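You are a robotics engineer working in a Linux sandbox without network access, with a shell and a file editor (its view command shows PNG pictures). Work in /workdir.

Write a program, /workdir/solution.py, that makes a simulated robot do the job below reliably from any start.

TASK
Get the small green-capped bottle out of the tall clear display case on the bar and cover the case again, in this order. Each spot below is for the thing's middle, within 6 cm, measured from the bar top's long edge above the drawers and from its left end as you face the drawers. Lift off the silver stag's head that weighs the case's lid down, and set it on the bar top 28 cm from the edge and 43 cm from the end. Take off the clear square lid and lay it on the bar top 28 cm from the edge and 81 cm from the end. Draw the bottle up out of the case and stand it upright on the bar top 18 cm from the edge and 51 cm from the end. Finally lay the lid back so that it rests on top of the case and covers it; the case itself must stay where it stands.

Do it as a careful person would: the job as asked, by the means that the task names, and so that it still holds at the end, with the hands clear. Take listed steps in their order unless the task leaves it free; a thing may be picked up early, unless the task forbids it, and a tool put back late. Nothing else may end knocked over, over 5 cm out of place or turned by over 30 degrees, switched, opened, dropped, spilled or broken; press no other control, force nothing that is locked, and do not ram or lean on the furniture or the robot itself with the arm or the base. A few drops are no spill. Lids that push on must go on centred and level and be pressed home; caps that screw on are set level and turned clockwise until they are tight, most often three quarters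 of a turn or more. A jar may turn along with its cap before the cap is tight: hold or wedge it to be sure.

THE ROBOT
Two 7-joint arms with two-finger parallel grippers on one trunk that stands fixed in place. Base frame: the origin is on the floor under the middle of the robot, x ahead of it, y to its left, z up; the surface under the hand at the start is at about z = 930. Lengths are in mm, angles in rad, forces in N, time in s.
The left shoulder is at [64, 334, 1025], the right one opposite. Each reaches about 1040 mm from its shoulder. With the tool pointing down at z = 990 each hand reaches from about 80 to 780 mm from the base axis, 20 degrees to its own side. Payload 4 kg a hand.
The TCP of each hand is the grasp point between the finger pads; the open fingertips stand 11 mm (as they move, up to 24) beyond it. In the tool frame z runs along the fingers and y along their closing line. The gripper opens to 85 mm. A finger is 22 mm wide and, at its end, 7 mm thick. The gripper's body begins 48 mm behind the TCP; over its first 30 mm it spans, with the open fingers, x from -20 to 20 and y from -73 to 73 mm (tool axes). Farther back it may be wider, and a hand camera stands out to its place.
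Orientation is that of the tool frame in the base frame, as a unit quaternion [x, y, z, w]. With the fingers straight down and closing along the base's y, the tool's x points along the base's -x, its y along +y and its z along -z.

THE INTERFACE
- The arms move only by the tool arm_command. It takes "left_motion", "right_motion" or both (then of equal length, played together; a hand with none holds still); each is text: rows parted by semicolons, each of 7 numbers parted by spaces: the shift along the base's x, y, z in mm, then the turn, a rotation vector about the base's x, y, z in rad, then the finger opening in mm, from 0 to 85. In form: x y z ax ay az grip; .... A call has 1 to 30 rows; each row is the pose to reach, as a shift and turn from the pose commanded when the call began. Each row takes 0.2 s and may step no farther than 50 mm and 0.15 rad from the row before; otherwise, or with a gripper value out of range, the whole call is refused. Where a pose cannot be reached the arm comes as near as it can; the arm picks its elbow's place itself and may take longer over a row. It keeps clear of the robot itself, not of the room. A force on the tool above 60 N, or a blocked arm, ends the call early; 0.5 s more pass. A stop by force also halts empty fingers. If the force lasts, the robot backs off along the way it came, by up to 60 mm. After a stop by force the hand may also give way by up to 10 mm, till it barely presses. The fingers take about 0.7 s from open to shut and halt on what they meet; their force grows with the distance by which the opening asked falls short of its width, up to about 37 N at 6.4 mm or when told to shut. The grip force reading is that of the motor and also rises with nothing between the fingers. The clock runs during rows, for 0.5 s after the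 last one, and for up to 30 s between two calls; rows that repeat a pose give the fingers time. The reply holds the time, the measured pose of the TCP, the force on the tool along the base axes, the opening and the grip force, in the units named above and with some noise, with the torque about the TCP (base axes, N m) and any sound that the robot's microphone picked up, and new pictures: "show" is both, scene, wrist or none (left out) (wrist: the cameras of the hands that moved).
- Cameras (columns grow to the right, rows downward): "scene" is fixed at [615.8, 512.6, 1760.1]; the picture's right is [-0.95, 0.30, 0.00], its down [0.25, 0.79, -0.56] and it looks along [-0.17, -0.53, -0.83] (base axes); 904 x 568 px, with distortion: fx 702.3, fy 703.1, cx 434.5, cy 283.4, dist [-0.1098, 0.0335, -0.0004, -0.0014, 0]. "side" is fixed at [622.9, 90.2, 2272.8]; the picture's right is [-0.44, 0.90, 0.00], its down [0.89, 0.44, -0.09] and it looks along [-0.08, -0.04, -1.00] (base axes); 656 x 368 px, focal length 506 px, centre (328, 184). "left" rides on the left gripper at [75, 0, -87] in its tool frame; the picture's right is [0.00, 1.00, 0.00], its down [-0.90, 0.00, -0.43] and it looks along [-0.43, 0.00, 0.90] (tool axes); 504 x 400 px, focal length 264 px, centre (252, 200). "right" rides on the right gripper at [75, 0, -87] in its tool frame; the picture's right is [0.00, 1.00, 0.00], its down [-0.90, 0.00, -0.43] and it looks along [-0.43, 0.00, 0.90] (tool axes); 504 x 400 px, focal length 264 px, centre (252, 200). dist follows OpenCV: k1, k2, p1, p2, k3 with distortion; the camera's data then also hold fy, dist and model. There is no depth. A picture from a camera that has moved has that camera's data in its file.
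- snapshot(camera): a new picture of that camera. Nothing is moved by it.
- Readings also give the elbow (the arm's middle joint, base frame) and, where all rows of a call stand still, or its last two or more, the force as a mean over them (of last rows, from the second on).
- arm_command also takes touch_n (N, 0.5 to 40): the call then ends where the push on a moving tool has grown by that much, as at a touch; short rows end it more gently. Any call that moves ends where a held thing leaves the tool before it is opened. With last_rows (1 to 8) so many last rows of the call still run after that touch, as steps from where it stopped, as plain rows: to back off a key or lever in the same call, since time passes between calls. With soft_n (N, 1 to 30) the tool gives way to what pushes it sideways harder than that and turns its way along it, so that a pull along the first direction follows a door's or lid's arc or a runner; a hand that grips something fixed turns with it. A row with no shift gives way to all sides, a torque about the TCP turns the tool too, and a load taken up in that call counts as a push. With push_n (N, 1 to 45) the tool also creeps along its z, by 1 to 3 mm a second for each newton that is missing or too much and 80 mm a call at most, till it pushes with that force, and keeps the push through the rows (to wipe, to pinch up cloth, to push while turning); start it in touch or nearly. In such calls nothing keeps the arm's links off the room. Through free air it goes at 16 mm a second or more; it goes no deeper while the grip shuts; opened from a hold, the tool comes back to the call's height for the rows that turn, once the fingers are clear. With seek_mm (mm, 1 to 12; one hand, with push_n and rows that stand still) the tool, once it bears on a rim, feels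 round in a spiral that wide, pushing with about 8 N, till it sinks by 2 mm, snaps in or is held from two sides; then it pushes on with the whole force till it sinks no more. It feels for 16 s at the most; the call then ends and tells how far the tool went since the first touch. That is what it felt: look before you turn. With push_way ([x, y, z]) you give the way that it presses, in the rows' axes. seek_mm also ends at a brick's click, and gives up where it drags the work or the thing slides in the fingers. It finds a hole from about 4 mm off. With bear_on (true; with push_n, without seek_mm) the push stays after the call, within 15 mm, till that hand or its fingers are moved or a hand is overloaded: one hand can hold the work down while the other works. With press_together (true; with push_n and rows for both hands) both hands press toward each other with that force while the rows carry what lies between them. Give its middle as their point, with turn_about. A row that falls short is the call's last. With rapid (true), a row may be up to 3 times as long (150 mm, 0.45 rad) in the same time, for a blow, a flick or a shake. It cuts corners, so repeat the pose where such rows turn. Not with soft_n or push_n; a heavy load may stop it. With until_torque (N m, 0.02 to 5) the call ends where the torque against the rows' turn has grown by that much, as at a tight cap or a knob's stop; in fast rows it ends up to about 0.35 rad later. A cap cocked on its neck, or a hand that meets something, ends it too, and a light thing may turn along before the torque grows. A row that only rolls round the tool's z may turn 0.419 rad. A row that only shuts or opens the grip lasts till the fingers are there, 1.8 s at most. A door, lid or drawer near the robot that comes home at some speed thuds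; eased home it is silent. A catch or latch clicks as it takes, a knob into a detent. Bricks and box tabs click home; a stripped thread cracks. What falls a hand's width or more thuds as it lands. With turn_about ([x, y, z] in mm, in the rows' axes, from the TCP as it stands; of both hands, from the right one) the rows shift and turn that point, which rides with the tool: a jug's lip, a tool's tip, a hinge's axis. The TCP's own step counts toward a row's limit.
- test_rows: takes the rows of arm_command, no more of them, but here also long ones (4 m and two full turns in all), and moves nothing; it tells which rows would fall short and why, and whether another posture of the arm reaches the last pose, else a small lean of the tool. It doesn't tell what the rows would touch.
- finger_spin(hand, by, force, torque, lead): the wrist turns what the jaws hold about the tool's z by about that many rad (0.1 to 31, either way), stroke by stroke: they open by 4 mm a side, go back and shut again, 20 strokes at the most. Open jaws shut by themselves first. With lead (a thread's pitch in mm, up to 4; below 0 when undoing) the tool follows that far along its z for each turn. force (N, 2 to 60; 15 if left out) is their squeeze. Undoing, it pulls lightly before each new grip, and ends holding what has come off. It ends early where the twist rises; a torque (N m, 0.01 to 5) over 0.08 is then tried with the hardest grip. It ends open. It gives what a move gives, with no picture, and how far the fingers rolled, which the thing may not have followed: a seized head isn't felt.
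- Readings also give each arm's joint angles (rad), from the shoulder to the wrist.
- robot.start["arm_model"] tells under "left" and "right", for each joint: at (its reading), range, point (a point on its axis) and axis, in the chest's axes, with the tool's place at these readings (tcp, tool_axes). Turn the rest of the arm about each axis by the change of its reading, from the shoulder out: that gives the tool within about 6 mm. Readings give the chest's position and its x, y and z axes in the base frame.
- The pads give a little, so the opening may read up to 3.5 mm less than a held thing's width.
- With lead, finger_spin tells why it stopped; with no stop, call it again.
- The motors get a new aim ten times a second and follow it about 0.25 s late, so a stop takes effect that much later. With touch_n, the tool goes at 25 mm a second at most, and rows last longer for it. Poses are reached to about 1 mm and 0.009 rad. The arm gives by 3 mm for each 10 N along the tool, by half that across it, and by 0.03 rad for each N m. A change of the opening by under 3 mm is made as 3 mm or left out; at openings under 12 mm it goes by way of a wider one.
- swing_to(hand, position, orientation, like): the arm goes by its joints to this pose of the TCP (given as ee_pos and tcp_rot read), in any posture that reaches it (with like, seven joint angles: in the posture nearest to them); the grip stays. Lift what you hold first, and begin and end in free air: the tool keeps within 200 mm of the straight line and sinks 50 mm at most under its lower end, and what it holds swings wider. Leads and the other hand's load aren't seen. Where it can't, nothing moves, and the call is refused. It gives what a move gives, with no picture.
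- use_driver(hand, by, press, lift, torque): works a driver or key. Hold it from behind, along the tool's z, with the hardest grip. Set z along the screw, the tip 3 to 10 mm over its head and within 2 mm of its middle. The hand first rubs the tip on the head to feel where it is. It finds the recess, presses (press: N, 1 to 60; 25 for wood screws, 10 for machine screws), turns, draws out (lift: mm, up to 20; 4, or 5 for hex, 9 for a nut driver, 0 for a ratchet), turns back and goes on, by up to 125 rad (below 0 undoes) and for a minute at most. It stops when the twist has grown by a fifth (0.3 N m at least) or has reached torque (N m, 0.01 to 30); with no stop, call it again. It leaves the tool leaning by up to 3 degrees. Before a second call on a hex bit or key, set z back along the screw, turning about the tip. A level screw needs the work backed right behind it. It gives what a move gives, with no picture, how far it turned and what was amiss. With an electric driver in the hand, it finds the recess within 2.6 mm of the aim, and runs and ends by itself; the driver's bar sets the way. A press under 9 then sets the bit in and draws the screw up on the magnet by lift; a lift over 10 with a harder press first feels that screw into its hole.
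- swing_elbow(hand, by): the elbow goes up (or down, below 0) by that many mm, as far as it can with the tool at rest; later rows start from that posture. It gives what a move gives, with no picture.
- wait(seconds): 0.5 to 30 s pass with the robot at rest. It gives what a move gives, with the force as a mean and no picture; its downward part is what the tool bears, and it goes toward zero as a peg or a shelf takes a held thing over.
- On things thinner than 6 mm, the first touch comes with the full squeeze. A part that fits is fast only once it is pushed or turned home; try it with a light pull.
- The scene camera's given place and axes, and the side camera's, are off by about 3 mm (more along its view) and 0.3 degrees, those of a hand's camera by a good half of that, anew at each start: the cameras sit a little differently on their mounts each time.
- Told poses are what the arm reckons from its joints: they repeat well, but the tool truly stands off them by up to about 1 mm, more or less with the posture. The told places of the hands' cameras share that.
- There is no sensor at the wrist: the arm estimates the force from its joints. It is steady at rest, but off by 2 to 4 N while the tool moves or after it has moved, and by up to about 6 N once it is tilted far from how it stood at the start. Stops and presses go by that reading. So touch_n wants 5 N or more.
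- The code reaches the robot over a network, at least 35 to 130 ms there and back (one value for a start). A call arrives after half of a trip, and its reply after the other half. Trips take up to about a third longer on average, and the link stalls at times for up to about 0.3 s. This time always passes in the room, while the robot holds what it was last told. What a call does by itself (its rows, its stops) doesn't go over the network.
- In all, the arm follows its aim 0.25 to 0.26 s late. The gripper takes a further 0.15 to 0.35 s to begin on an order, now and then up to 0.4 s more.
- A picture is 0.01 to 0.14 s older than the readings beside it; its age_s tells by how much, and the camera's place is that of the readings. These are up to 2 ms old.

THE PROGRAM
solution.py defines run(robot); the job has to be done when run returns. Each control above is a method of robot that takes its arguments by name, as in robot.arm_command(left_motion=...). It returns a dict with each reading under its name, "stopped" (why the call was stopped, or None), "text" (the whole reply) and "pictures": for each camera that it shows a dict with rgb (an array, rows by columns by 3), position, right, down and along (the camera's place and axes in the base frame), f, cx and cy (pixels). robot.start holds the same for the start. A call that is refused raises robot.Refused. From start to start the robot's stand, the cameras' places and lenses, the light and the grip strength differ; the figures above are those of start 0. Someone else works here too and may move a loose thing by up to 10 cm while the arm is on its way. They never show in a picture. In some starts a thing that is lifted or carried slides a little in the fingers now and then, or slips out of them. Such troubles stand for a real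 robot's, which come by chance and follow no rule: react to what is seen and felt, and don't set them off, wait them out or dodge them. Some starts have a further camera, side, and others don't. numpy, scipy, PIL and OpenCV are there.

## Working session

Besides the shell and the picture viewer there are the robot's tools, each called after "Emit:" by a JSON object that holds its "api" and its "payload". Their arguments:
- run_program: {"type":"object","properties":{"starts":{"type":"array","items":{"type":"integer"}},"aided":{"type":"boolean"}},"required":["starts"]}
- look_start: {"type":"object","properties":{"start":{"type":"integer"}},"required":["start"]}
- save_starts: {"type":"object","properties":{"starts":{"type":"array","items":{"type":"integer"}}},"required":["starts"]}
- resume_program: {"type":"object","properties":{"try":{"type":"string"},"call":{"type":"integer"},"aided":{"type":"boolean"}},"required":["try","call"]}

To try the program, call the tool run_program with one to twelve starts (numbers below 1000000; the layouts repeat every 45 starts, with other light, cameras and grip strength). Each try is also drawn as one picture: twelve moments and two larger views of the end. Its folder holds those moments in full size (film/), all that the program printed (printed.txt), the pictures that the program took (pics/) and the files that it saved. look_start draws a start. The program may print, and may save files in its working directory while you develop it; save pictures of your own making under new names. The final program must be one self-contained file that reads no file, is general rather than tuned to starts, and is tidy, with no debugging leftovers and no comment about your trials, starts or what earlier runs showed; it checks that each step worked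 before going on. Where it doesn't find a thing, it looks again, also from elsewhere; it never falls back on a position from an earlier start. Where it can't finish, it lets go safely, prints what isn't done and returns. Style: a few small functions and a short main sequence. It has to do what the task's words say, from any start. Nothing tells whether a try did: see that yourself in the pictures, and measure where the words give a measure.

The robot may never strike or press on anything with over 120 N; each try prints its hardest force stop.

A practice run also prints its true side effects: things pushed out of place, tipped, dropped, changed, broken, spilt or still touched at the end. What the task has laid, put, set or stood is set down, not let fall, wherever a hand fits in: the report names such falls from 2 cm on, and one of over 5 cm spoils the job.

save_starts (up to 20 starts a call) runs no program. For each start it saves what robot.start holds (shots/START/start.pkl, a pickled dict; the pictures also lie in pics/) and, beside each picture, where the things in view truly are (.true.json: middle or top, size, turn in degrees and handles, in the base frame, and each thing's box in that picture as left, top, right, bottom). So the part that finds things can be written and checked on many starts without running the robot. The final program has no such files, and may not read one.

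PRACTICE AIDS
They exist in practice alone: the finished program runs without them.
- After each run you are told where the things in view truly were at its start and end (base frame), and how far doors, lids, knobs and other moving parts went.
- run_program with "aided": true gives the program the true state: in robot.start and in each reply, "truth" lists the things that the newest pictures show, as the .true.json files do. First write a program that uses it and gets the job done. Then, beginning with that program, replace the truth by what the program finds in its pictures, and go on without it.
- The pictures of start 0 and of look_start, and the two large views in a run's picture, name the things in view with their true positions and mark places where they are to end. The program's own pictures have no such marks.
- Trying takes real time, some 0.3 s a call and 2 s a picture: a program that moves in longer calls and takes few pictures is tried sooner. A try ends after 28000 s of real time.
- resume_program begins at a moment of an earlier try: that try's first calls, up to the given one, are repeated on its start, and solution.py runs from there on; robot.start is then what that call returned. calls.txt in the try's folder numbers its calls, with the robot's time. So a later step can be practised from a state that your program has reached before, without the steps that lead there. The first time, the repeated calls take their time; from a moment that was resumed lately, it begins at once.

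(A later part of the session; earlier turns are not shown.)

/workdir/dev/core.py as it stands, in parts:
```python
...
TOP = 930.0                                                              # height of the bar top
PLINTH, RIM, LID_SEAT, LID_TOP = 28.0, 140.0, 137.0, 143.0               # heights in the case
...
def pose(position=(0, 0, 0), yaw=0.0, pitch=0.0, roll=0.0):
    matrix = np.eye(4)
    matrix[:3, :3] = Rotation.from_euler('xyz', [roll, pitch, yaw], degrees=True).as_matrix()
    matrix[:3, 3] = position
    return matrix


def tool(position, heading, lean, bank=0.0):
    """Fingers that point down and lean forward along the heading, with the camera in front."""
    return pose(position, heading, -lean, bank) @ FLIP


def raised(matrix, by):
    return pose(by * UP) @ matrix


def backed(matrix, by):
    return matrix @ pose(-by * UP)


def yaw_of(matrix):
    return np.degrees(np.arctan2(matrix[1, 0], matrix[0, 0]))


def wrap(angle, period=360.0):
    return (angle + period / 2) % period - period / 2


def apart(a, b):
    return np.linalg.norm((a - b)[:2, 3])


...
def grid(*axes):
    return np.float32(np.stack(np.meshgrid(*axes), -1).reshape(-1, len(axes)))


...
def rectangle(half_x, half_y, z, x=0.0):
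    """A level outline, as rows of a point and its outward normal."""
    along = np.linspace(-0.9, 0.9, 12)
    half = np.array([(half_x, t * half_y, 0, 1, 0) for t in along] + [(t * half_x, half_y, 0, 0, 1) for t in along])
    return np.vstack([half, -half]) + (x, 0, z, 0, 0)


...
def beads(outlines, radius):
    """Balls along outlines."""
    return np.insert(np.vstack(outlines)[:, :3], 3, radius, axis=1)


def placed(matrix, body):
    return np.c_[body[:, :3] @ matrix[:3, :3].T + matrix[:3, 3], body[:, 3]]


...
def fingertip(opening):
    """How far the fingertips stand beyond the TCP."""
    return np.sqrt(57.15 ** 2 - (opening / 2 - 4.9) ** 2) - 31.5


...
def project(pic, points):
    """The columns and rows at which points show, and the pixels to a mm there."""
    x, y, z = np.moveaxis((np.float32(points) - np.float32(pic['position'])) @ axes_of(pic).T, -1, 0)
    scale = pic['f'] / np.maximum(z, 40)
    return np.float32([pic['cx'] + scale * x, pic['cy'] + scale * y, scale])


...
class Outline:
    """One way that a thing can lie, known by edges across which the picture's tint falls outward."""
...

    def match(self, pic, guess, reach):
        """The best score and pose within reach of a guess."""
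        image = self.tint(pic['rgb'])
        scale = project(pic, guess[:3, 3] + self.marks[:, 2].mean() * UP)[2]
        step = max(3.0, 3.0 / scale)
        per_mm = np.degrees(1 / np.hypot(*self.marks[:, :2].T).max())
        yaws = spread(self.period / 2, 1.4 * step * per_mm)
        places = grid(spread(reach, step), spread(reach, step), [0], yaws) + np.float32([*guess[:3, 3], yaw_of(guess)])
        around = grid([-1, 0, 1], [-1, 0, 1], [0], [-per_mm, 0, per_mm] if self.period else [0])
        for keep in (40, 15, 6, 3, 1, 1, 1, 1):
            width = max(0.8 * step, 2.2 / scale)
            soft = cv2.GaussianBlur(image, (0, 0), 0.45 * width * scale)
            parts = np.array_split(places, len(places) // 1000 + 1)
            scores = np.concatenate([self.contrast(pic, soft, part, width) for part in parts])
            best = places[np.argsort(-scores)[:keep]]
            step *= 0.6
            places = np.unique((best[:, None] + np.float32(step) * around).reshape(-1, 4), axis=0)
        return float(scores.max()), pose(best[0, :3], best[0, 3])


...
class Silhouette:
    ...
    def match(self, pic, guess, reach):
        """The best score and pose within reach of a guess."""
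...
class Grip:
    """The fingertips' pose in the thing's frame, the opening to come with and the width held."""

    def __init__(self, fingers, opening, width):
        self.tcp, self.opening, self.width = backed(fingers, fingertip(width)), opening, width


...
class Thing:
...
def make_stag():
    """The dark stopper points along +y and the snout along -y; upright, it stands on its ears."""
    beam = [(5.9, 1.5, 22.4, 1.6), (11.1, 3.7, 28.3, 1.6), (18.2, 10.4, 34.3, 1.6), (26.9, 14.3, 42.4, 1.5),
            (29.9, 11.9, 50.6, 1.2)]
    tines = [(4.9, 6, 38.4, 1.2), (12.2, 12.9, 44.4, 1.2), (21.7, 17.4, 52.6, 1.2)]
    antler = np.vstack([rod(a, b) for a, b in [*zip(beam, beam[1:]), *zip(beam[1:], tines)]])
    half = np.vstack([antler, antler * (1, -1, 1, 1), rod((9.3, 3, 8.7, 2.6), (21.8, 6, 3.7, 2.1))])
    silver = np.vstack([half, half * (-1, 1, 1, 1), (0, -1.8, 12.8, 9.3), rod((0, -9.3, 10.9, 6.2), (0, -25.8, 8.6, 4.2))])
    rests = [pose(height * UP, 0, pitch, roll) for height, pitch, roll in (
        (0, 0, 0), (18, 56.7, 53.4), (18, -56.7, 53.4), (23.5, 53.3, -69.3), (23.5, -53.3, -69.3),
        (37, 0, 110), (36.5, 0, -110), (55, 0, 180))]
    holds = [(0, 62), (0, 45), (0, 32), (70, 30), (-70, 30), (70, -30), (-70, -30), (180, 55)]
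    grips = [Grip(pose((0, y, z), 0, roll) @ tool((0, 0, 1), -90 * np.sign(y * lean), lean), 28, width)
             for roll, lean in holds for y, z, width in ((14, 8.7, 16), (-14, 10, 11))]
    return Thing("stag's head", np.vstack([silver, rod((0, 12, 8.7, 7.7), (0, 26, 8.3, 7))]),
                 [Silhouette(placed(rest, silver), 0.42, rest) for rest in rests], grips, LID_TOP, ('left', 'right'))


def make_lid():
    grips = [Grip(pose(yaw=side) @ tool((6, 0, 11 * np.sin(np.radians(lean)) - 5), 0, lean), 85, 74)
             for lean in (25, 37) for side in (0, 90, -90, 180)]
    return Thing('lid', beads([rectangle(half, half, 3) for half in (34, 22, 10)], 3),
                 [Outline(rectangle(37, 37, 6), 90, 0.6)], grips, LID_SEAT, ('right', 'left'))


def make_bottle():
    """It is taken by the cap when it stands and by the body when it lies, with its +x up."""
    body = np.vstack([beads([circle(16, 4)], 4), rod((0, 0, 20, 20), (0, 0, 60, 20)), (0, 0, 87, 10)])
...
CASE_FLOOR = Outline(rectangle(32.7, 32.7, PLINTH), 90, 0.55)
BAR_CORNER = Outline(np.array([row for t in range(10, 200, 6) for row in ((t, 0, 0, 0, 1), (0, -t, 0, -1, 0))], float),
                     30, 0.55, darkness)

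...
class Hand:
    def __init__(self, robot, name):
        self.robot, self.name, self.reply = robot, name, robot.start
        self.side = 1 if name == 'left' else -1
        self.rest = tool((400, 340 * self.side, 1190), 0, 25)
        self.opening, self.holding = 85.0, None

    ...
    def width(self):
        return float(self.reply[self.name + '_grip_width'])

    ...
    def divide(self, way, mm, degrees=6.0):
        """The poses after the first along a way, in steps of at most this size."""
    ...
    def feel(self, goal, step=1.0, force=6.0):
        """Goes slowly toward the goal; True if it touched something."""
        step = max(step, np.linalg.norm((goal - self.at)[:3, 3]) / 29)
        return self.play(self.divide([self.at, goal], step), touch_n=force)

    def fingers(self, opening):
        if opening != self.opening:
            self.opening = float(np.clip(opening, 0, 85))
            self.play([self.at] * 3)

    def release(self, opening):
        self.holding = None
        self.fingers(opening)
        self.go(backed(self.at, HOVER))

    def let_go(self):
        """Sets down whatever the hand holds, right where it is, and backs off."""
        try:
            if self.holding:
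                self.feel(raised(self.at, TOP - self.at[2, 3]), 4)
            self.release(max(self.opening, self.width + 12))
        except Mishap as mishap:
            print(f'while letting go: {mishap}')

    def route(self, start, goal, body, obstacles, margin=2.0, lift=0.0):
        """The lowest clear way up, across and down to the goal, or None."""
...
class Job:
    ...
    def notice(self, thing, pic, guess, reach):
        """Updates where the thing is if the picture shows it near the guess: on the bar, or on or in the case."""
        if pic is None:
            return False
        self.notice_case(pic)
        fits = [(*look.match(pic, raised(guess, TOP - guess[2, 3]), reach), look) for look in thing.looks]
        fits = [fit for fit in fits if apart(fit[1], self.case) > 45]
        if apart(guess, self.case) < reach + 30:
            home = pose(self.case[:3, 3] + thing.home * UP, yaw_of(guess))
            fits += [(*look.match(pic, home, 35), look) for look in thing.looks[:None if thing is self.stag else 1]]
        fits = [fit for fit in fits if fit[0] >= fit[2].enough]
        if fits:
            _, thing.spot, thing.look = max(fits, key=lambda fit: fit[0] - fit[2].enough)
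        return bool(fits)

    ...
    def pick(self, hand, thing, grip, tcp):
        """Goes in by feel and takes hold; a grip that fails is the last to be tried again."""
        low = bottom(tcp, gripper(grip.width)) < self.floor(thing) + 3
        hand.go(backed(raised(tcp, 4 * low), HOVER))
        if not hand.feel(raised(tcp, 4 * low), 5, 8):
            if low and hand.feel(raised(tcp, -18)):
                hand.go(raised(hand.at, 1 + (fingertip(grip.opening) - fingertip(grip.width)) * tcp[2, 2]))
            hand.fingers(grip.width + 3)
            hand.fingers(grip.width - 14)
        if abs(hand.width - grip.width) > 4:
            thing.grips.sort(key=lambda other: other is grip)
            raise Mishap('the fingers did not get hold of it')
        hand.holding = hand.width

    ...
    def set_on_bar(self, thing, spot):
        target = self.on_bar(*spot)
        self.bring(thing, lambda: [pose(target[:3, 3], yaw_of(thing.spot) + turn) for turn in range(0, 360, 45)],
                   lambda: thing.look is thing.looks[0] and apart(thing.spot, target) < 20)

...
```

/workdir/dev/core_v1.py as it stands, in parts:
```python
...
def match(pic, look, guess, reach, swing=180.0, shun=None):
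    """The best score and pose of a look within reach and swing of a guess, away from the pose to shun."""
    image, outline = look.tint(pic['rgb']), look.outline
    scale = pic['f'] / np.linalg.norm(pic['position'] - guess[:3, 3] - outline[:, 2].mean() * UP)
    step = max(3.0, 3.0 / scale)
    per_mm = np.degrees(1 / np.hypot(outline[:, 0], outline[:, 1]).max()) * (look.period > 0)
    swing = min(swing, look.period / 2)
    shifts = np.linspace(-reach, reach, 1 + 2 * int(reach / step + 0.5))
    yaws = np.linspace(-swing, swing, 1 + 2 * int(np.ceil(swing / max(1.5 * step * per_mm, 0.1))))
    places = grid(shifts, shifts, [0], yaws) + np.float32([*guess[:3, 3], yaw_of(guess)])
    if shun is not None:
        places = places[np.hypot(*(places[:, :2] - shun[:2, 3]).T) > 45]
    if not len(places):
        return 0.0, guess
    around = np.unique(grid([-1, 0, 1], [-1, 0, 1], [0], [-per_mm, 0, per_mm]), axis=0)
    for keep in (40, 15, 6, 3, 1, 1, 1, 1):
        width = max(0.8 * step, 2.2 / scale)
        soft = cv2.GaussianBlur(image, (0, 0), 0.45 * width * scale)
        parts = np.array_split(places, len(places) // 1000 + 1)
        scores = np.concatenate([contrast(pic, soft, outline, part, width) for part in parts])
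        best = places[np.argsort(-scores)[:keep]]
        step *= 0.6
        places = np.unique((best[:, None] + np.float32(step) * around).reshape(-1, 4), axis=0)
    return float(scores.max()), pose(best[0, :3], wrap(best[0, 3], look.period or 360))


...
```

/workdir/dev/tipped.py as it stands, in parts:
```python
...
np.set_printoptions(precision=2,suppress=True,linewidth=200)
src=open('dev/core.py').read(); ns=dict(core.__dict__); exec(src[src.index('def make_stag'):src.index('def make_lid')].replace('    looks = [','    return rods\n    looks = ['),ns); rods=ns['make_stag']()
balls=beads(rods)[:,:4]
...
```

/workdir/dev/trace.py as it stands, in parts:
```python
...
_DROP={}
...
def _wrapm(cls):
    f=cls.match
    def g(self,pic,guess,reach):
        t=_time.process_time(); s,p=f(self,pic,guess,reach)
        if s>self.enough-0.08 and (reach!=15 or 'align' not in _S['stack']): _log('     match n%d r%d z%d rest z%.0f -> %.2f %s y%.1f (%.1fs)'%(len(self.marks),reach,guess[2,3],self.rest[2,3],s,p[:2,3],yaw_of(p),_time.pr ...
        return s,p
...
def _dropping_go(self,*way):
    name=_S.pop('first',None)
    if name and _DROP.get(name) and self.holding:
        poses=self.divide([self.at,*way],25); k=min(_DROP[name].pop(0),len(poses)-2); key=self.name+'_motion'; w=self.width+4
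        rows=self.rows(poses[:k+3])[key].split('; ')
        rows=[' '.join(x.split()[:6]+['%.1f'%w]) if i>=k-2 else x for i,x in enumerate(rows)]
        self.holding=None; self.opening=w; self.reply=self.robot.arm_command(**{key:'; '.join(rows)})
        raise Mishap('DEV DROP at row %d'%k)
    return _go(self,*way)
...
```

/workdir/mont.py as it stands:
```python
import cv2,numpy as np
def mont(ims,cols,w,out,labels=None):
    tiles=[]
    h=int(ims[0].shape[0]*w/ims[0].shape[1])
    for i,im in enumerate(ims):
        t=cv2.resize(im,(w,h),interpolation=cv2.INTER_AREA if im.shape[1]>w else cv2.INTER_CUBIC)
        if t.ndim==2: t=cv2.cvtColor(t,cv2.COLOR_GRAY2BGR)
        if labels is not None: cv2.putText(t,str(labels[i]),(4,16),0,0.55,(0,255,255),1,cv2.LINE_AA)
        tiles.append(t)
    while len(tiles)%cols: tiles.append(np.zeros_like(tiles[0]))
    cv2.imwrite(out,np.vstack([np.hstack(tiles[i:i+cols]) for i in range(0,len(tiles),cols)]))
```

```bash
cd /workdir && awk '$1>248' runs/025_start13/log.txt | grep -v match | cut -c1-190 | head -70; echo; sed -n '/find lid/,$p' runs/025_start14/log.txt | grep -v "match" | cut -c1-200 | head -150 | tail -120
```

```text
 248.7    l [496.2 406.6 994.8] f [ 0.1 -0.7  3.6] w 27.5 gf 0.1  | [559. 394. 956.] y-100 t1
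 251.3    l [531.3 400.5 958.9] f [ 0.9 -1.4  4.6] w 27.5 gf 0.1  | [559. 394. 956.] y-100 t1
 252.9    l [531.3 400.4 958.9] f [ 0.9 -1.4  4.7] w 13.6 gf 0.0  | [560. 394. 956.] y-102 t1
 254.7    l [531.3 400.4 959.1] f [ 1.1 -1.7  4.9] w 12.8 gf 41.6  | [560. 395. 956.] y-102 t1
 254.7 place stag's head
 257.4    l [528.6 246.5 974.2] f [ 0.  -0.7  3.1] w 0.0 gf 32.9 stopped in row 8 (left hand): the held thing left the tool;  | [561. 279. 956.] y-75 t1
 257.4 !! place stag's head Mishap('it slipped out of the fingers')
 259.0    l [528.6 246.4 974.1] f [ 0.  -0.6  3. ] w 12.1 gf 0.2  | [561. 279. 956.] y-75 t1
 263.3    l [ 493.3  252.4 1009.6] f [ 0.5 -0.7  2.3] w 12.1 gf 0.0  | [561. 279. 956.] y-75 t1
 263.3 find stag's head
 268.0    l [ 550.6   76.  1169.1] f [-0.4 -1.3  3.3] w 12.1 gf 0.0  
 270.2    l [ 550.6   75.8 1169.2] f [-0.5 -1.2  3.3] w 85.2 gf 0.0  
 270.2    pic 29 call 173
 270.2   notice stag's head False [559.6 241.3 930. ] y-99.7 look 0 | true [561. 279. 956.] y-75 t1
 276.7    l [ 529.7  240.9 1052.7] f [ 0.8 -1.4  3.2] w 85.2 gf 0.0  
 276.7    pic 30 call 176
 276.7   notice stag's head True [563.4 281.3 930. ] y-74.7 look 0 | true [561. 279. 956.] y-75 t1
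 276.7 plan stag's head
 276.7    test: left hand would fall short: row 4 (row 4: joint 4 at its end (1 is at the shoulder); short by 5.0 mm and 0.0 rad; another posture of the arm reaches the last pose)
 276.7   -> left grip 3 [532.4 272.8 959.1  15.3  45.    0. ] to [528.5 182.1 959.1  15.3  45.    0. ] goal tilt 0
 276.7 hover stag's head
 280.3    l [ 529.7  241.2 1053. ] f [ 0.9 -1.3  2.9] w 28.1 gf 0.0  | [561. 279. 956.] y-75 t1
 283.2    l [498.9 263.2 994.2] f [ 2.8 -1.8  4.4] w 28.1 gf 0.1  | [561. 279. 956.] y-75 t1
 283.2    pic 31 call 182
 283.2   notice stag's head True [562.6 281.1 930. ] y-74.7 look 0 | true [561. 279. 956.] y-75 t1
 283.2 pick stag's head
 285.2    l [497.4 263.7 994.3] f [ 2.7 -2.   3.4] w 28.1 gf 0.0  | [561. 279. 956.] y-75 t1
 287.8    l [532.2 272.7 959.9] f [ 0.2 -0.3  2.6] w 28.1 gf 0.1  | [561. 279. 956.] y-75 t1
 289.4    l [532.2 272.7 959.8] f [ 0.5 -0.7  2.1] w 13.9 gf 0.0  | [561. 279. 956.] y-76 t1
 291.1    l [532.1 272.8 959.9] f [ 0.5 -0.5  2.2] w 12.8 gf 40.4  | [561. 279. 956.] y-77 t1
 291.1 place stag's head
 293.3    l [528.4 181.7 974.3] f [ 0.7 -1.5  4.3] w 12.8 gf 41.4  | [557. 188. 971.] y-78 t1
 297.4    l [528.8 181.8 959.8] f [ 1.6 -1.2  4.7] w 12.8 gf 41.0 stopped in row 17 (left hand): the force on the tool changed | [558. 189. 956.] y-77 t1
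 299.2    l [528.8 181.8 959.8] f [ 1.9 -1.2  4.4] w 28.4 gf 0.0  | [557. 189. 956.] y-77 t1
 300.2    l [494.3 172.4 995.7] f [2.5 0.  4.2] w 28.4 gf 0.0  | [557. 189. 956.] y-77 t1
 300.2 find stag's head
 302.6    l [ 530.2  190.5 1051.7] f [-0.8 -1.8  4.2] w 28.4 gf 0.1  
 304.6    l [ 530.1  190.4 1051.6] f [-0.7 -1.7  4.3] w 85.2 gf 0.0  
 304.6    pic 32 call 194
 304.6   notice stag's head True [559.5 190.8 930. ] y-77.7 look 0 | true [557. 189. 956.] y-77 t1
 304.6 find bottle
 307.8    l [ 433.   108.5 1116.2] f [ 1.7 -2.2  3.6] w 85.2 gf 0.0  
 307.8    pic 33 call 197
 307.8   notice bottle True [462.9 109.  930. ] y-0.2 look 0 | true [461. 108. 976.] y-89 t0
 310.7    l [ 400.4  340.8 1189.6] f [ 0.8 -0.6  2.3] w 85.2 gf 0.0  

  99.1 plan bottle
  99.1   -> left grip 0 [ 646.4   -1.4 1067.5   -0.6   25.     0. ] to [ 557.5  104.5 1039.5   -0.6   25.     0. ] goal tilt 0
  99.1 hover bottle
 101.5    l [ 621.4   -1.5 1143.6] f [-1.9  2.5  0.9] w 31.9 gf 0.1  | [ 650.    1. 1004.] y-90 t0
 102.8    l [ 624.8   -1.8 1112.8] f [0.6 1.  2.1] w 31.9 gf 0.1  | [ 650.    1. 1004.] y-90 t0
 102.8    pic 11 call 70
 102.8   notice bottle True [650.8  -1.3 958. ] y-0.6 look 0 | true [ 650.    1. 1004.] y-90 t0
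 102.8 pick bottle
 103.7    l [ 625.9   -0.9 1113. ] f [-1.   2.5  0.7] w 31.9 gf 0.0  | [ 650.    1. 1004.] y-90 t0
 106.3    l [ 646.4   -1.4 1066.4] f [-0.9  1.2  0.6] w 31.9 gf 0.1  | [ 650.    1. 1004.] y-90 t0
 107.8    l [ 645.2   -1.7 1067.5] f [-2.9  0.8  0.5] w 24.0 gf 0.1  | [ 650.    1. 1004.] y-90 t0
 109.4    l [ 645.2   -1.6 1067.5] f [-2.9  0.9  0.6] w 21.1 gf 37.6  | [ 650.    0. 1005.] y-90 t1
 109.4 place bottle
 113.6    l [ 556.9  104.2 1053.6] f [-0.3  0.3  1.7] w 21.1 gf 37.5  | [562. 106. 991.] y-90 t1
 117.7    l [ 557.3  104.3 1039.3] f [0.1 1.2 2.5] w 21.1 gf 37.8 stopped in row 18 (left hand): the force on the tool changed | [562. 106. 977.] y-90 t1
 119.1    l [ 557.2  104.3 1039.4] f [-0.3  0.6  1.4] w 31.9 gf 0.1  | [562. 106. 976.] y-90 t0
 120.0    l [ 535.   104.4 1084.1] f [-0.3  2.5  0.8] w 31.9 gf 0.1  | [562. 106. 976.] y-90 t0
 120.0 find bottle
 121.2    l [ 534.2  105.1 1115.9] f [0.5 0.3 1.8] w 31.9 gf 0.0  
 123.2    l [ 534.2  105.1 1115.6] f [0.5 0.3 1.8] w 85.2 gf 0.0  
 123.2    pic 12 call 82
 123.2   notice bottle True [563.7 104.5 930. ] y-0.6 look 0 | true [562. 106. 976.] y-90 t0
 123.2 find lid
 126.1    l [ 400.   339.9 1190.2] f [0.4 0.5 0.9] w 85.2 gf 0.1  
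 129.5    r [ 639.6 -192.1 1024.8] f [-2.3  0.7  1.5] w 85.2 gf 0.0  
 129.5    pic 13 call 87
 129.5   notice lid True [ 668.7 -192.2  930. ] y0.3 look 0 | true [ 670. -195.  933.] y1 t0
 129.5 covered
 129.5    covered False case [650.7  -1.1] y0.3 | true [ 650.    1. 1000.] y0 t0 lid [ 670. -195.  933.] y1 t0 corner [371.5 610.5]
 129.5 plan lid
 129.5   -> right grip 0 [ 668.  -192.2  944.     0.3   25.    -0. ] to [ 650.    -1.1 1081.     0.3   25.     0. ] goal tilt 0
 129.5 hover lid
 131.0    r [ 647.  -192.1  994.2] f [-2.4 -1.2  1.4] w 85.2 gf 0.0  | [ 670. -195.  933.] y1 t0
 131.0    pic 14 call 91
 131.0   notice lid True [ 668.6 -192.5  930. ] y0.9 look 0 | true [ 670. -195.  933.] y1 t0
 131.0 pick lid
 131.8    r [ 646.9 -193.4  998.9] f [-2.5  0.   1. ] w 85.2 gf 0.1  | [ 670. -195.  933.] y1 t0
 134.6    r [ 668.4 -191.9  952.8] f [-2.4 -0.6  0.8] w 85.2 gf 0.1  | [ 670. -195.  933.] y1 t0
 137.9    r [ 667.4 -192.5  944.7] f [-2.1  0.4  1.8] w 85.2 gf 0.2 stopped in row 14 (right hand): the force on the tool change | [ 670. -195.  933.] y1 t0
 138.7    r [ 667.4 -192.5  949.2] f [-1.5  0.1 -0.2] w 85.2 gf 0.1  | [ 670. -195.  933.] y1 t0
 140.2    r [ 667.4 -192.5  949.2] f [-1.6  0.2 -0.2] w 77.3 gf 0.0  | [ 670. -194.  933.] y1 t0
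 141.8    r [ 667.4 -192.4  949.5] f [-1.8  0.1  1.1] w 73.9 gf 37.6  | [ 670. -193.  933.] y1 t0
 141.8 place lid
 145.2    r [ 651.7  -29.8 1107.5] f [-1.5  0.9  1.2] w 60.5 gf 0.1 stopped in row 14 (right hand): the held thing left the tool | [661. -80. 933.] y-7 t0
 145.2 !! place lid Mishap('it slipped out of the fingers')
 146.7    r [ 651.7  -30.3 1108. ] f [-1.5  1.2  1.2] w 72.5 gf 0.1  | [661. -80. 933.] y-7 t0
 147.7    r [ 630.2  -29.5 1152.3] f [-1.7 -0.4  0.9] w 72.5 gf 0.1  | [661. -80. 933.] y-7 t0
 147.7 find lid
 149.0    r [ 622.2   -1.6 1162.6] f [-1.8 -0.7  1.5] w 72.5 gf 0.0  
 150.6    r [ 622.2   -1.5 1162.4] f [-2.1 -0.7  1.2] w 85.2 gf 0.2  
 150.6    pic 15 call 104
 150.6   notice lid True [ 649.1    8.8 1067. ] y-0.4 look 0 | true [661. -80. 933.] y-7 t0
 150.6 covered
 150.6    covered False case [648.7   4.4] y-0.1 | true [ 650.    1. 1000.] y0 t0 lid [661. -80. 933.] y-7 t0 corner [371.5 610.5]
 150.6 plan lid
 150.6   -> right grip 0 [ 648.4    8.8 1081.    -0.4   25.     0. ] to [ 648.1    4.4 1081.    -0.1   25.     0. ] goal tilt 0
 150.6 hover lid
 152.1    r [ 626.9    8.6 1128.3] f [-2.1 -0.2  1.8] w 85.2 gf 0.2  | [661. -80. 933.] y-7 t0
 152.1    pic 16 call 108
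 152.1   notice lid True [ 648.9    9.  1067. ] y-0.6 look 0 | true [661. -80. 933.] y-7 t0
 152.1 pick lid
 153.0    r [ 627.3    9.3 1123.6] f [-1.1  0.   0.9] w 85.2 gf 0.1  | [661. -80. 933.] y-7 t0
 155.7    r [ 648.2    9.2 1080.8] f [ 0.1 -0.9  1.7] w 85.2 gf 0.0  | [661. -80. 933.] y-7 t0
 157.2    r [ 648.     9.4 1082. ] f [-0.4 -1.5  1.5] w 77.5 gf 0.5  | [661. -80. 933.] y-7 t0
 158.8    r [ 648.     9.3 1082.3] f [-0.6 -1.4  1.7] w 72.0 gf 38.4  | [661. -80. 933.] y-7 t0
 158.8 place lid
 160.1    r [ 647.7    4.4 1097. ] f [-2.7  1.2  0. ] w 72.0 gf 38.1  | [661. -80. 933.] y-7 t0
 160.1 align
 160.1    pic 17 call 114
 161.2    r [ 641.5    3.1 1096.4] f [-1.6  1.1 -0.3] w 72.0 gf 37.8  | [661. -80. 933.] y-7 t0
 161.2    pic 18 call 116
 162.2    r [ 637.9    1.8 1096.4] f [-1.6  1.  -0.7] w 72.0 gf 37.3  | [661. -80. 933.] y-7 t0
 162.2    pic 19 call 118
 163.2    r [ 633.1   -0.1 1096.9] f [-0.7  0.6 -0.2] w 72.0 gf 38.1  | [661. -80. 933.] y-7 t0
 163.2    pic 20 call 120
 164.3    r [ 626.7   -2.2 1096.5] f [-0.8 -1.2  0.4] w 72.0 gf 37.8  | [661. -80. 933.] y-7 t0
 164.3    pic 21 call 122
 165.3    r [ 622.2   -3.9 1096.8] f [-2.1 -0.2 -0.8] w 72.0 gf 37.6  | [661. -80. 933.] y-7 t0
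 165.3    align None case [625.8   0.5] y-0.4 | true [ 625.   -4. 1014.] y-1 t0 lid [661. -80. 933.] y-7 t0 corner [371.5 610.5]
 168.6    r [ 622.6   -3.3 1085.5] f [-1.8  1.2  1.5] w 72.0 gf 38.1 stopped in row 13 (right hand): the force on the tool change | [663. -74. 949.] y-5 t31
 169.3    r [ 621.9   -3.9 1091.8] f [-1.6 -0.9 -0.2] w 72.0 gf 37.4  | [662. -80. 933.] y-4 t0
 169.3 align
 169.3    pic 22 call 126
 170.4    r [ 618.    -6.2 1092.3] f [-1.4 -0.1 -0.6] w 72.0 gf 37.7  | [662. -80. 933.] y-4 t0
 170.4    pic 23 call 128
 171.4    r [ 621.1   -7.7 1091.7] f [-1.9 -0.9 -1. ] w 72.0 gf 37.2  | [662. -80. 933.] y-4 t0
 171.4    pic 24 call 130
 172.5    r [ 624.2   -9.1 1092.5] f [-0.8  0.3  0.4] w 72.0 gf 38.2  | [662. -80. 933.] y-4 t0
 172.5    pic 25 call 132
 173.8    r [ 623.1   -7.2 1092.8] f [-1.2 -0.2  0.4] w 72.0 gf 38.3  | [662. -80. 933.] y-4 t0
 173.8    pic 26 call 134
 174.8    r [ 617.2   -9.5 1092.7] f [-1.8 -0.6 -1.1] w 72.0 gf 37.6  | [662. -80. 933.] y-4 t0
 174.8    align None case [622.9  -4.9] y-0.2 | true [ 620.  -10. 1010.] y-1 t0 lid [662. -80. 933.] y-4 t0 corner [371.5 610.5]
 177.2    r [ 616.9   -8.8 1087.9] f [-1.8 -0.7  0.8] w 72.0 gf 37.7 stopped in row 9 (right hand): the force on the tool changed | [662. -80. 933.] y-4 t0
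 177.9    r [ 617.    -9.4 1095. ] f [-1.8  0.  -1.1] w 72.0 gf 38.3  | [662. -80. 933.] y-4 t0
 177.9 align
 177.9    pic 27 call 138
 179.0    r [ 611.8  -11.  1095.9] f [-2.8 -0.3 -1. ] w 72.0 gf 37.6  | [662. -80. 933.] y-4 t0
 179.0    pic 28 call 140
 180.1    r [ 610.7   -8.8 1095.6] f [-0.9 -0.8  0.3] w 72.0 gf 37.7  | [662. -80. 933.] y-4 t0
 180.1    pic 29 call 142
 181.1    r [ 609.6   -5.6 1094.3] f [-1.2 -1.  -0.9] w 72.0 gf 37.5  | [662. -80. 933.] y-4 t0
 181.1    pic 30 call 144
 182.2    r [ 609.2   -3.4 1094.6] f [-2.3 -1.6  0.2] w 72.0 gf 37.7  | [662. -80. 933.] y-4 t0
 182.2    pic 31 call 146
 183.2    r [ 607.4   -1.2 1094.8] f [-2.9 -0.4  0.8] w 72.0 gf 38.0  | [662. -80. 933.] y-4 t0
 183.2    align None case [609.1  -1.3] y0.2 | true [ 611.   -2. 1012.] y0 t0 lid [662. -80. 933.] y-4 t0 corner [371.5 610.5]
 187.2    r [ 607.5   -1.1 1082.5] f [-2.   0.1  1.7] w 72.0 gf 37.9 stopped in row 17 (right hand): the force on the tool change | [662. -80. 933.] y-4 t0
 188.7    r [ 607.5   -1.1 1082.5] f [-2.   0.2  1.7] w 85.2 gf 0.0  | [662. -80. 933.] y-4 t0
 189.7    r [ 585.9   -1.4 1126.8] f [-0.8  0.3  1.1] w 85.2 gf 0.1  | [662. -80. 933.] y-4 t0
 189.7 find lid
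 190.9    r [ 579.5   -0.9 1163.2] f [-1.   0.5  2. ] w 85.2 gf 0.0  
 190.9    pic 32 call 153
 190.9   notice lid False [ 608.4   -1.4 1067. ] y-0.1 look 0 | true [662. -80. 933.] y-4 t0
 192.2    r [ 580.8   -2.2 1158.1] f [-0.1  0.5  0.2] w 85.2 gf 0.0  
 192.2    pic 33 call 156
 192.2   notice lid False [ 608.4   -1.4 1067. ] y-0.1 look 0 | true [662. -80. 933.] y-4 t0
 194.5    r [ 477.7  -96.6 1157.9] f [-1.4 -0.4  1.4] w 85.2 gf 0.0  
 194.5    pic 34 call 159
 194.5   notice lid True [ 610.3    1.9 1067. ] y0.6 look 0 | true [662. -80. 933.] y-4 t0
```

```bash
cd /workdir && cat > /tmp/lc.py <<'E'
import sys,pickle,glob; sys.path.insert(0,'dev'); sys.path.insert(0,'.')
from core import *
from mont import mont
np.set_printoptions(precision=2,suppress=True,linewidth=200)
look=make_lid().looks[0]; R={}; ims={}
for f in sorted(glob.glob('runs/0[12][0-9]_*/data.pkl')):
    if f<'runs/019': continue
    for i,e in enumerate(pickle.load(open(f,'rb'))):
        T=e['truth']; c=T.get('clear display case'); l=T.get('display case lid'); pic=e['pic']
        if not c or not l or 'align' in e['label'] or T['stag head pourer']['centre'][2]>1000: continue
        p=np.r_[c['centre'][:2],1070]; u,v,s=project(pic,p); d=np.linalg.norm(pic['position']-p)
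        if abs(u-252)>170 or not -150<v-200<70: continue
        sc,at=look.match(pic,pose((*p[:2],1067)),35)
        k=('covered' if l['centre'][2]>1000 else 'open')+(' centred' if np.hypot(*(pic['position']-p)[:2])<60 else ' aside')
        R.setdefault(k,[]).append((sc,f[5:-9],i,e['label'],round(d),np.round((at[:2,3]-p[:2]),1),pic['rgb'][max(0,int(v)-90):int(v)+90,max(0,int(u)-90):int(u)+90,::-1].copy()))
out=[]
for k,v in sorted(R.items()):
    v.sort(key=lambda x:x[0]*(1 if 'cov' in k else -1)); print(k,len(v),np.percentile([x[0] for x in v],[0,10,50,90,100]))
    for x in v[:3]: print('    ','%.2f'%x[0],*x[1:6]); out.append((cv2.resize(x[6],(180,180)),'%s %.2f'%(k,x[0])))
mont([o[0] for o in out],6,270,'v/a.png',[o[1] for o in out])
E
python3 /tmp/lc.py; grep -h -B1 "place lid$" runs/02[05]*/log.txt | grep -o "w [0-9.]* gf" | sort | uniq -c
```

```text
covered aside 2 [0.91 0.91 0.91 0.91 0.91]
     0.91 025_start13 29 find stag's head 234 [ 3.3 -0.3]
     0.91 025_start13 22 find stag's head 234 [ 3.1 -0.1]
covered centred 66 [0.81 0.91 0.94 0.96 0.97]
     0.81 025_start14 8 hover lid 165 [-1.2  2.3]
     0.84 020_start17 8 pick lid 168 [-1.3  0.9]
     0.89 025_start14 41 find lid 203 [-1.   2.1]
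open aside 2 [0.58 0.6  0.7  0.8  0.82]
     0.82 025_start14 34 find lid 243 [-0.7  2.9]
     0.58 020_start13 17 find bottle 244 [1.9 2.2]
open centred 53 [0.35 0.38 0.45 0.6  0.67]
     0.67 025_start14 16 hover lid 170 [-1.  8.]
     0.64 025_start0 10 find bottle 184 [1.8 7.5]
     0.63 020_start17 10 find bottle 185 [ 1.1 -1.1]
      1 w 72.0 gf
      5 w 73.9 gf
     15 w 74.0 gf
      7 w 74.1 gf
      2 w 74.2 gf
```

View /workdir/v/a.png

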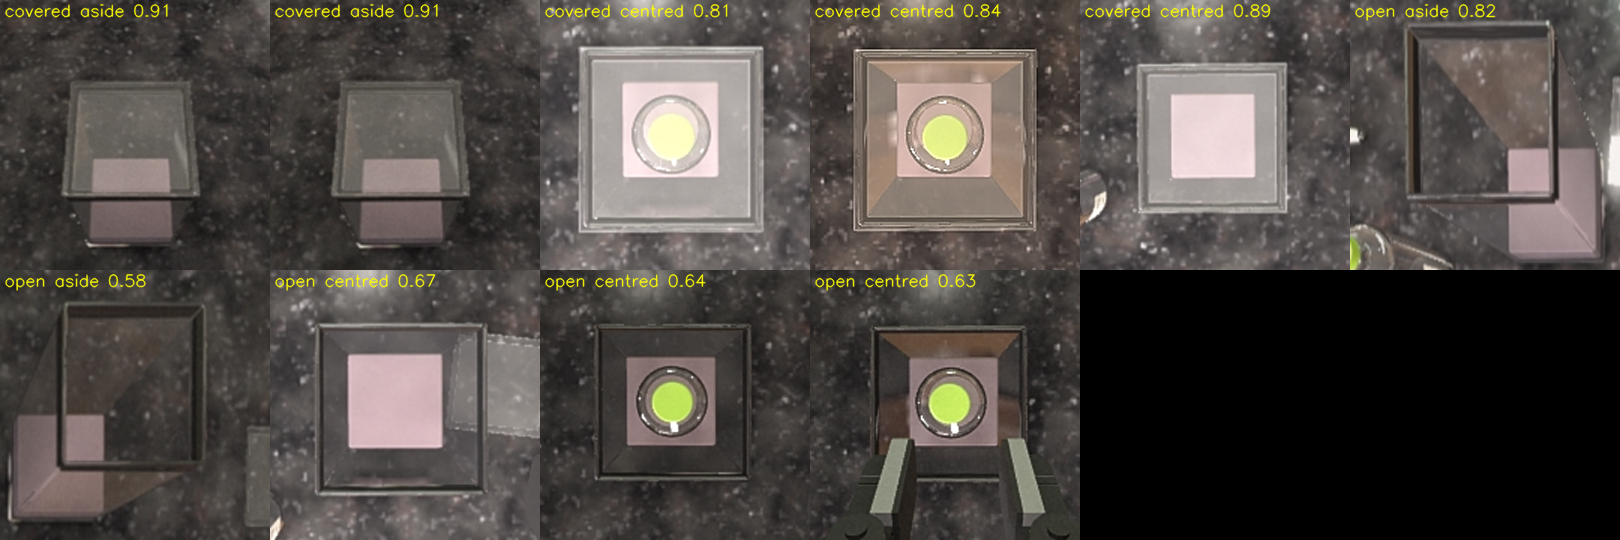

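```bash
cd /workdir && python3 - <<'E'
s=open('dev/core.py').read()
s=s.replace('''def make_lid():
    grips = [Grip(pose(yaw=side) @ tool((6, 0, 11 * np.sin(np.radians(lean)) - 5), 0, lean), 85, 74)
             for lean in (25, 37) for side in (0, 90, -90, 180)]
    return Thing('lid', beads([rectangle(half, half, 3) for half in (34, 22, 10)], 3),
                 [Outline(rectangle(37, 37, 6), 90, 0.6)], grips, LID_SEAT, ('right', 'left'))
''','''def make_lid():
    """It differs from the case's bare rim by a haze that reaches far inside its edges, and by 2 mm in width."""
    edges = rectangle(37, 37, 6)
    look = Outline(np.vstack([edges, edges * (1, 1, 1, 4, 4)]), 90, 0.68)
    grips = [Grip(pose(yaw=side) @ tool((6, 0, 11 * np.sin(np.radians(lean)) - 5), 0, lean), 85, 74, slack=1.2)
             for lean in (25, 37) for side in (0, 90, -90, 180)]
    body = beads([rectangle(half, half, 3) for half in (34, 22, 10)], 3)
    return Thing('lid', body, [look], grips, LID_SEAT, ('right', 'left'))
''')
s=s.replace('''    def __init__(self, fingers, opening, width):
        self.tcp, self.opening, self.width = backed(fingers, fingertip(width)), opening, width
''','''    def __init__(self, fingers, opening, width, slack=4.0):
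        self.tcp = backed(fingers, fingertip(width))
        self.opening, self.width, self.slack = opening, width, slack
''')
s=s.replace("(-14, 10, 11))]","(-14, 10, 12.5))]")
s=s.replace('''            hand.fingers(grip.width - 14)
        if abs(hand.width - grip.width) > 4:
            thing.grips.sort(key=lambda other: other is grip)
''','''            hand.fingers(grip.width - 10)
        if abs(hand.width - grip.width) > grip.slack:
            thing.grips.sort(key=lambda other: other is grip)
            hand.fingers(grip.opening)
''')
s=s.replace('''        """Sets down whatever the hand holds, right where it is, and backs off."""
        try:
            if self.holding:
                self.feel(raised(self.at, TOP - self.at[2, 3]), 4)
            self.release(max(self.opening, self.width + 12))
''','''        """Sets down whatever the hand holds, right where it is, and backs off.

        Empty fingers stay as they are: if they spread, they could catch in what has just slipped out.
        """
        try:
            if self.holding:
                self.feel(raised(self.at, TOP - self.at[2, 3]), 4)
            self.release(self.width + 12 if self.holding else self.opening)
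''')
s=s.replace("apart(thing.spot, target) < 20)","apart(thing.spot, target) < 30)")
open('dev/core.py','w').write(s)
E
python3 /tmp/lc.py; python3 dev/ev4.py lid; cat > /tmp/co.py <<'E'
import sys,pickle,glob; sys.path.insert(0,'dev'); sys.path.insert(0,'.')
from core import *
from mont import mont
ims=[]
for r in (0,7,13,14):
    D=pickle.load(open(f'runs/025_start{r}/data.pkl','rb'))
    for e in D[:2]:
        pic=e['pic']; s,at=BAR_CORNER.match(pic,pose((*pic['position'][:2],TOP)),170); print(r,'%.2f'%s,at[:2,3],yaw_of(at))
    im=pic['rgb'][...,::-1].copy(); u,v,_=project(pic,placed(at,beads([BAR_CORNER.marks],0))[:,:3])
    for a,b in zip(u,v): im[int(round(b)),int(round(a))]=(0,255,0)
    ims.append(im[30:260,200:440])
mont(ims,4,400,'v/a.png')
E
python3 /tmp/co.py
```

```text
covered aside 2 [0.91 0.91 0.91 0.91 0.91]
     0.91 025_start13 29 find stag's head 234 [3.2 0.2]
     0.91 025_start13 22 find stag's head 234 [2.9 0.2]
covered centred 66 [0.79 0.86 0.94 0.96 0.97]
     0.79 025_start7 8 hover lid 167 [-0.3 -0.7]
     0.83 020_start7 8 pick lid 165 [ 0.  -0.7]
     0.84 021_start30 8 pick lid 168 [-1.6 -0.7]
open aside 2 [0.38 0.38 0.41 0.44 0.44]
     0.44 020_start13 17 find bottle 244 [-17.2  25.5]
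     0.38 025_start14 34 find lid 243 [-19.3 -34.4]
open centred 53 [0.37 0.39 0.43 0.49 0.53]
     0.53 020_start10 10 find bottle 184 [-20.3   7.6]
     0.51 020_start19 10 find bottle 184 [-16.5   3.6]
     0.51 021_start21 13 find bottle 185 [-19.3 -15.4]
0.11s per picture
up bar far down        12 med [-1.7   6.1   0.71  0.    0.92] sd [36.24 42.46  8.53] min s 0.57 2nd over -1.00 looks [12]
        020_start13:24 [ 88.42   8.99 -26.66   0.     0.57  -1.    -0.11]
        021_start20:12 [ -8.39 106.42   0.59   0.     0.91  -1.     0.23]
        025_start14:15 [-1.35 -0.41  5.19  0.    0.67 -1.   -0.01]
        025_start14:16 [-13.53  84.21   7.31   0.     0.99  -1.     0.31]
up bar hover down      22 med [-0.65  0.87 -0.03  0.    0.91] sd [0.85 1.32 0.29] min s 0.84 2nd over -1.00 looks [22]
up bar near down       41 med [-0.19  1.11 -0.18  0.    0.91] sd [0.81 1.46 0.47] min s 0.85 2nd over -1.00 looks [41]
up home hover down     25 med [0.48 0.72 0.   0.   0.89] sd [0.92 1.47 0.53] min s 0.79 2nd over -1.00 looks [25]
up home near down      41 med [-0.19  1.11  0.47  0.    0.95] sd [1.01 1.42 0.87] min s 0.91 2nd over -1.00 looks [41]
up home near slant     2 med [3.09 1.22 0.72 0.   0.91] sd [0.14 0.07 0.02] min s 0.91 2nd over -1.00 looks [2]
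0 0.96 [371.17483521 665.80908203] -0.07630298286676407
0 0.87 [367.77542114 664.55053711] 1.9984718561172485
7 0.85 [320.41394043 560.14312744] -0.18484492599964142
7 0.91 [318.51205444 560.11590576] 1.2564809322357178
13 0.89 [272.11398315 614.5925293 ] -0.1146455258131027
13 0.86 [269.54043579 613.96136475] 1.3271651268005373
14 0.96 [372.83331299 610.5927124 ] 0.1038748025894165
14 0.92 [371.57000732 610.52807617] 1.1900924444198606
```

View /workdir/v/a.png

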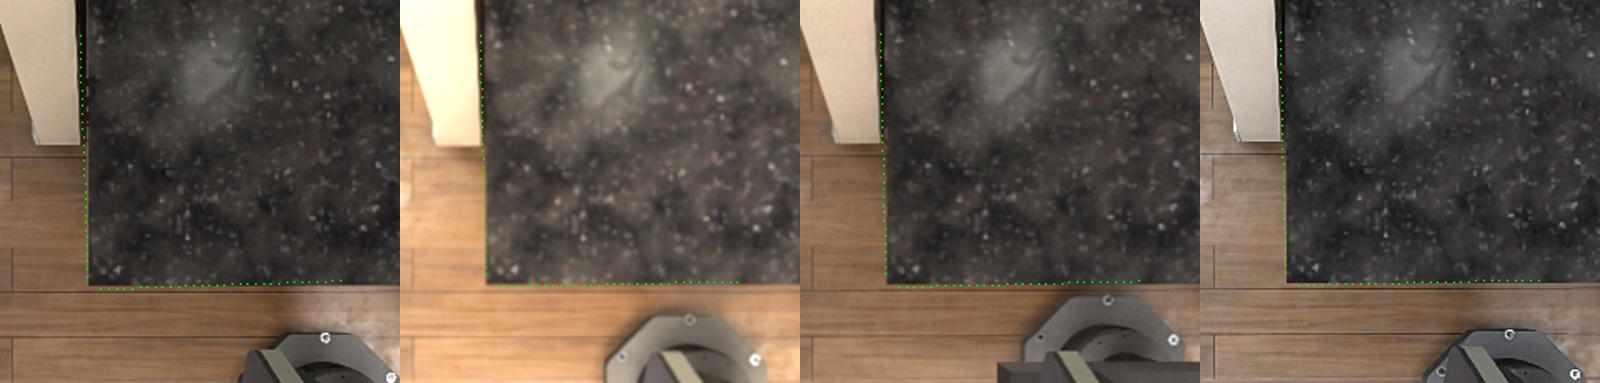

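```bash
cd /workdir && python3 - <<'E'
s=open('dev/core.py').read()
s=s.replace('''BAR_CORNER = Outline(np.array([row for t in range(10, 200, 6) for row in ((t, 0, 0, 0, 1), (0, -t, 0, -1, 0))], float),
                     30, 0.55, darkness)''','''BAR_CORNER = Outline(np.array([row for t in range(4, 100, 3) for row in ((t, 0, 0, 0, 1), (0, -2.5 * t, 0, -1, 0))]),
                     30, 0.6, darkness)''')
s=s.replace('''    def match(self, pic, guess, reach):
        """The best score and pose within reach of a guess."""
        image = self.tint(pic['rgb'])''','''    def match(self, pic, guess, reach, shun=None):
        """The best score and pose within reach of a guess, away from the pose to shun."""
        image = self.tint(pic['rgb'])''')
s=s.replace('''        around = grid([-1, 0, 1], [-1, 0, 1], [0], [-per_mm''','''        if shun is not None:
            places = places[np.hypot(*(places[:, :2] - shun[:2, 3]).T) > 50]
        if not len(places):
            return 0.0, guess
        around = grid([-1, 0, 1], [-1, 0, 1], [0], [-per_mm''')
s=s.replace('''    def match(self, pic, guess, reach):
        """The best score and pose within reach of a guess."""
        light =''','''    def match(self, pic, guess, reach, shun=None):
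        """The best score and pose within reach of a guess; nothing looks so like it as to need shunning."""
        light =''')
s=s.replace('''        fits = [(*look.match(pic, raised(guess, TOP - guess[2, 3]), reach), look) for look in thing.looks]
        fits = [fit for fit in fits if apart(fit[1], self.case) > 45]
''','''        fits = [(*look.match(pic, raised(guess, TOP - guess[2, 3]), reach, self.case), look) for look in thing.looks]
''')
open('dev/core.py','w').write(s)
s=open('dev/trace.py').read()
s=s.replace("def g(self,pic,guess,reach):","def g(self,pic,guess,reach,*a):").replace("s,p=f(self,pic,guess,reach)","s,p=f(self,pic,guess,reach,*a)")
open('dev/trace.py','w').write(s)
E
cat > /tmp/co.py <<'E'
import sys,pickle,glob; sys.path.insert(0,'dev'); sys.path.insert(0,'.')
from core import *
np.set_printoptions(precision=2,suppress=True,linewidth=200)
R=[[],[]]
for f in sorted(glob.glob('runs/02[015]_*/data.pkl')):
    D=pickle.load(open(f,'rb')); c=np.array(D[2]['truth']['clear display case']['centre'])
    for i,e in enumerate(D[:2]):
        pic=e['pic']; s,at=BAR_CORNER.match(pic,pose((*pic['position'][:2],TOP)),170 if i==0 else 30); R[i].append([s,*(at[:2,3]-c[:2]),yaw_of(at)])
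for r in R: print(np.percentile(r,[0,50,100],axis=0))
lid=make_lid().looks[0]; S=[]
for f in sorted(glob.glob('runs/02[05]_*/data.pkl')):
    for e in pickle.load(open(f,'rb')):
        l=e['truth'].get('display case lid')
        if 'align' in e['label'] and l['centre'][2]>1000:
            g=pose(np.array(l['centre'])-[0,0,3]); F=[lid.match(e['pic'],raised(g,dz),15) for dz in range(-8,5)]; i=int(np.argmax([x[0] for x in F])); s,at=F[i]
            c=e['truth']['clear display case']['centre']; sc,ca=CASE_FLOOR.match(e['pic'],pose((*c[:2],TOP)),30)
            S.append([s,i-8,*(at[:2,3]-g[:2,3]-(ca[:2,3]-c[:2])),wrap(yaw_of(at)-l['yaw'],90),sc])
print(np.percentile(S,[0,10,50,90,100],axis=0))
E
python3 /tmp/co.py
```

```text
[[   0.8  -281.73  608.75   -1.37]
 [   0.9  -278.5   612.5    -0.16]
 [   0.97 -273.9   615.27    0.3 ]]
[[   0.9  -282.06  609.09   -0.13]
 [   0.93 -279.21  612.      0.21]
 [   0.95 -275.49  614.83    0.53]]
[[ 0.8  -3.   -1.7  -1.   -1.29  0.79]
 [ 0.81 -2.   -1.48 -0.66 -0.75  0.79]
 [ 0.84  0.   -0.33 -0.38 -0.12  0.84]
 [ 0.86  3.9   0.48  0.44  0.57  0.89]
 [ 0.87  4.    1.16  0.66  1.43  0.9 ]]
```

```bash
cd /workdir && python3 - <<'E'
s=open('dev/core.py').read()
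s=s.replace('''    grips = [Grip(pose(yaw=side) @ tool((6, 0, 11 * np.sin(np.radians(lean)) - 5), 0, lean), 85, 74, slack=1.2)
             for lean in (25, 37) for side in (0, 90, -90, 180)]''','''    grips = [Grip(pose(yaw=side) @ tool((6, 0, height), 0, lean), 85, 74, slack=1.2)
             for height, lean in ((-0.3, 25), (1.6, 37), (8.7, 25)) for side in (0, 90, -90, 180)]''')
open('dev/core.py','w').write(s)
s=open('dev/trace.py').read()
s=s.replace("""    if name and _DROP.get(name) and self.holding:
        poses=self.divide([self.at,*way],25); k=min(_DROP[name].pop(0),len(poses)-2)""","""    k=_DROP[name].pop(0) if name and _DROP.get(name) else 0
    if k and self.holding:
        poses=self.divide([self.at,*way],25); k=min(k,len(poses)-2)""")
s=s.replace("w=self.width+4","w=min(85,self.width+4)")
open('dev/trace.py','w').write(s)
E
cat > dev/drops.py <<'E'
def _setup(robot):
    rnd=_random.Random(int(abs(robot.start['left_ee_pos'][1]*10)))
    for name,ks in _WHICH.items(): _DROP[name]=[k and rnd.randint(*k) for k in ks]
E
(cat dev/core.py dev/trace.py dev/drops.py; echo "_WHICH={\"stag's head\":[(3,7)],'bottle':[(7,12)]}") > solution.py
```

```text
(no output)
```

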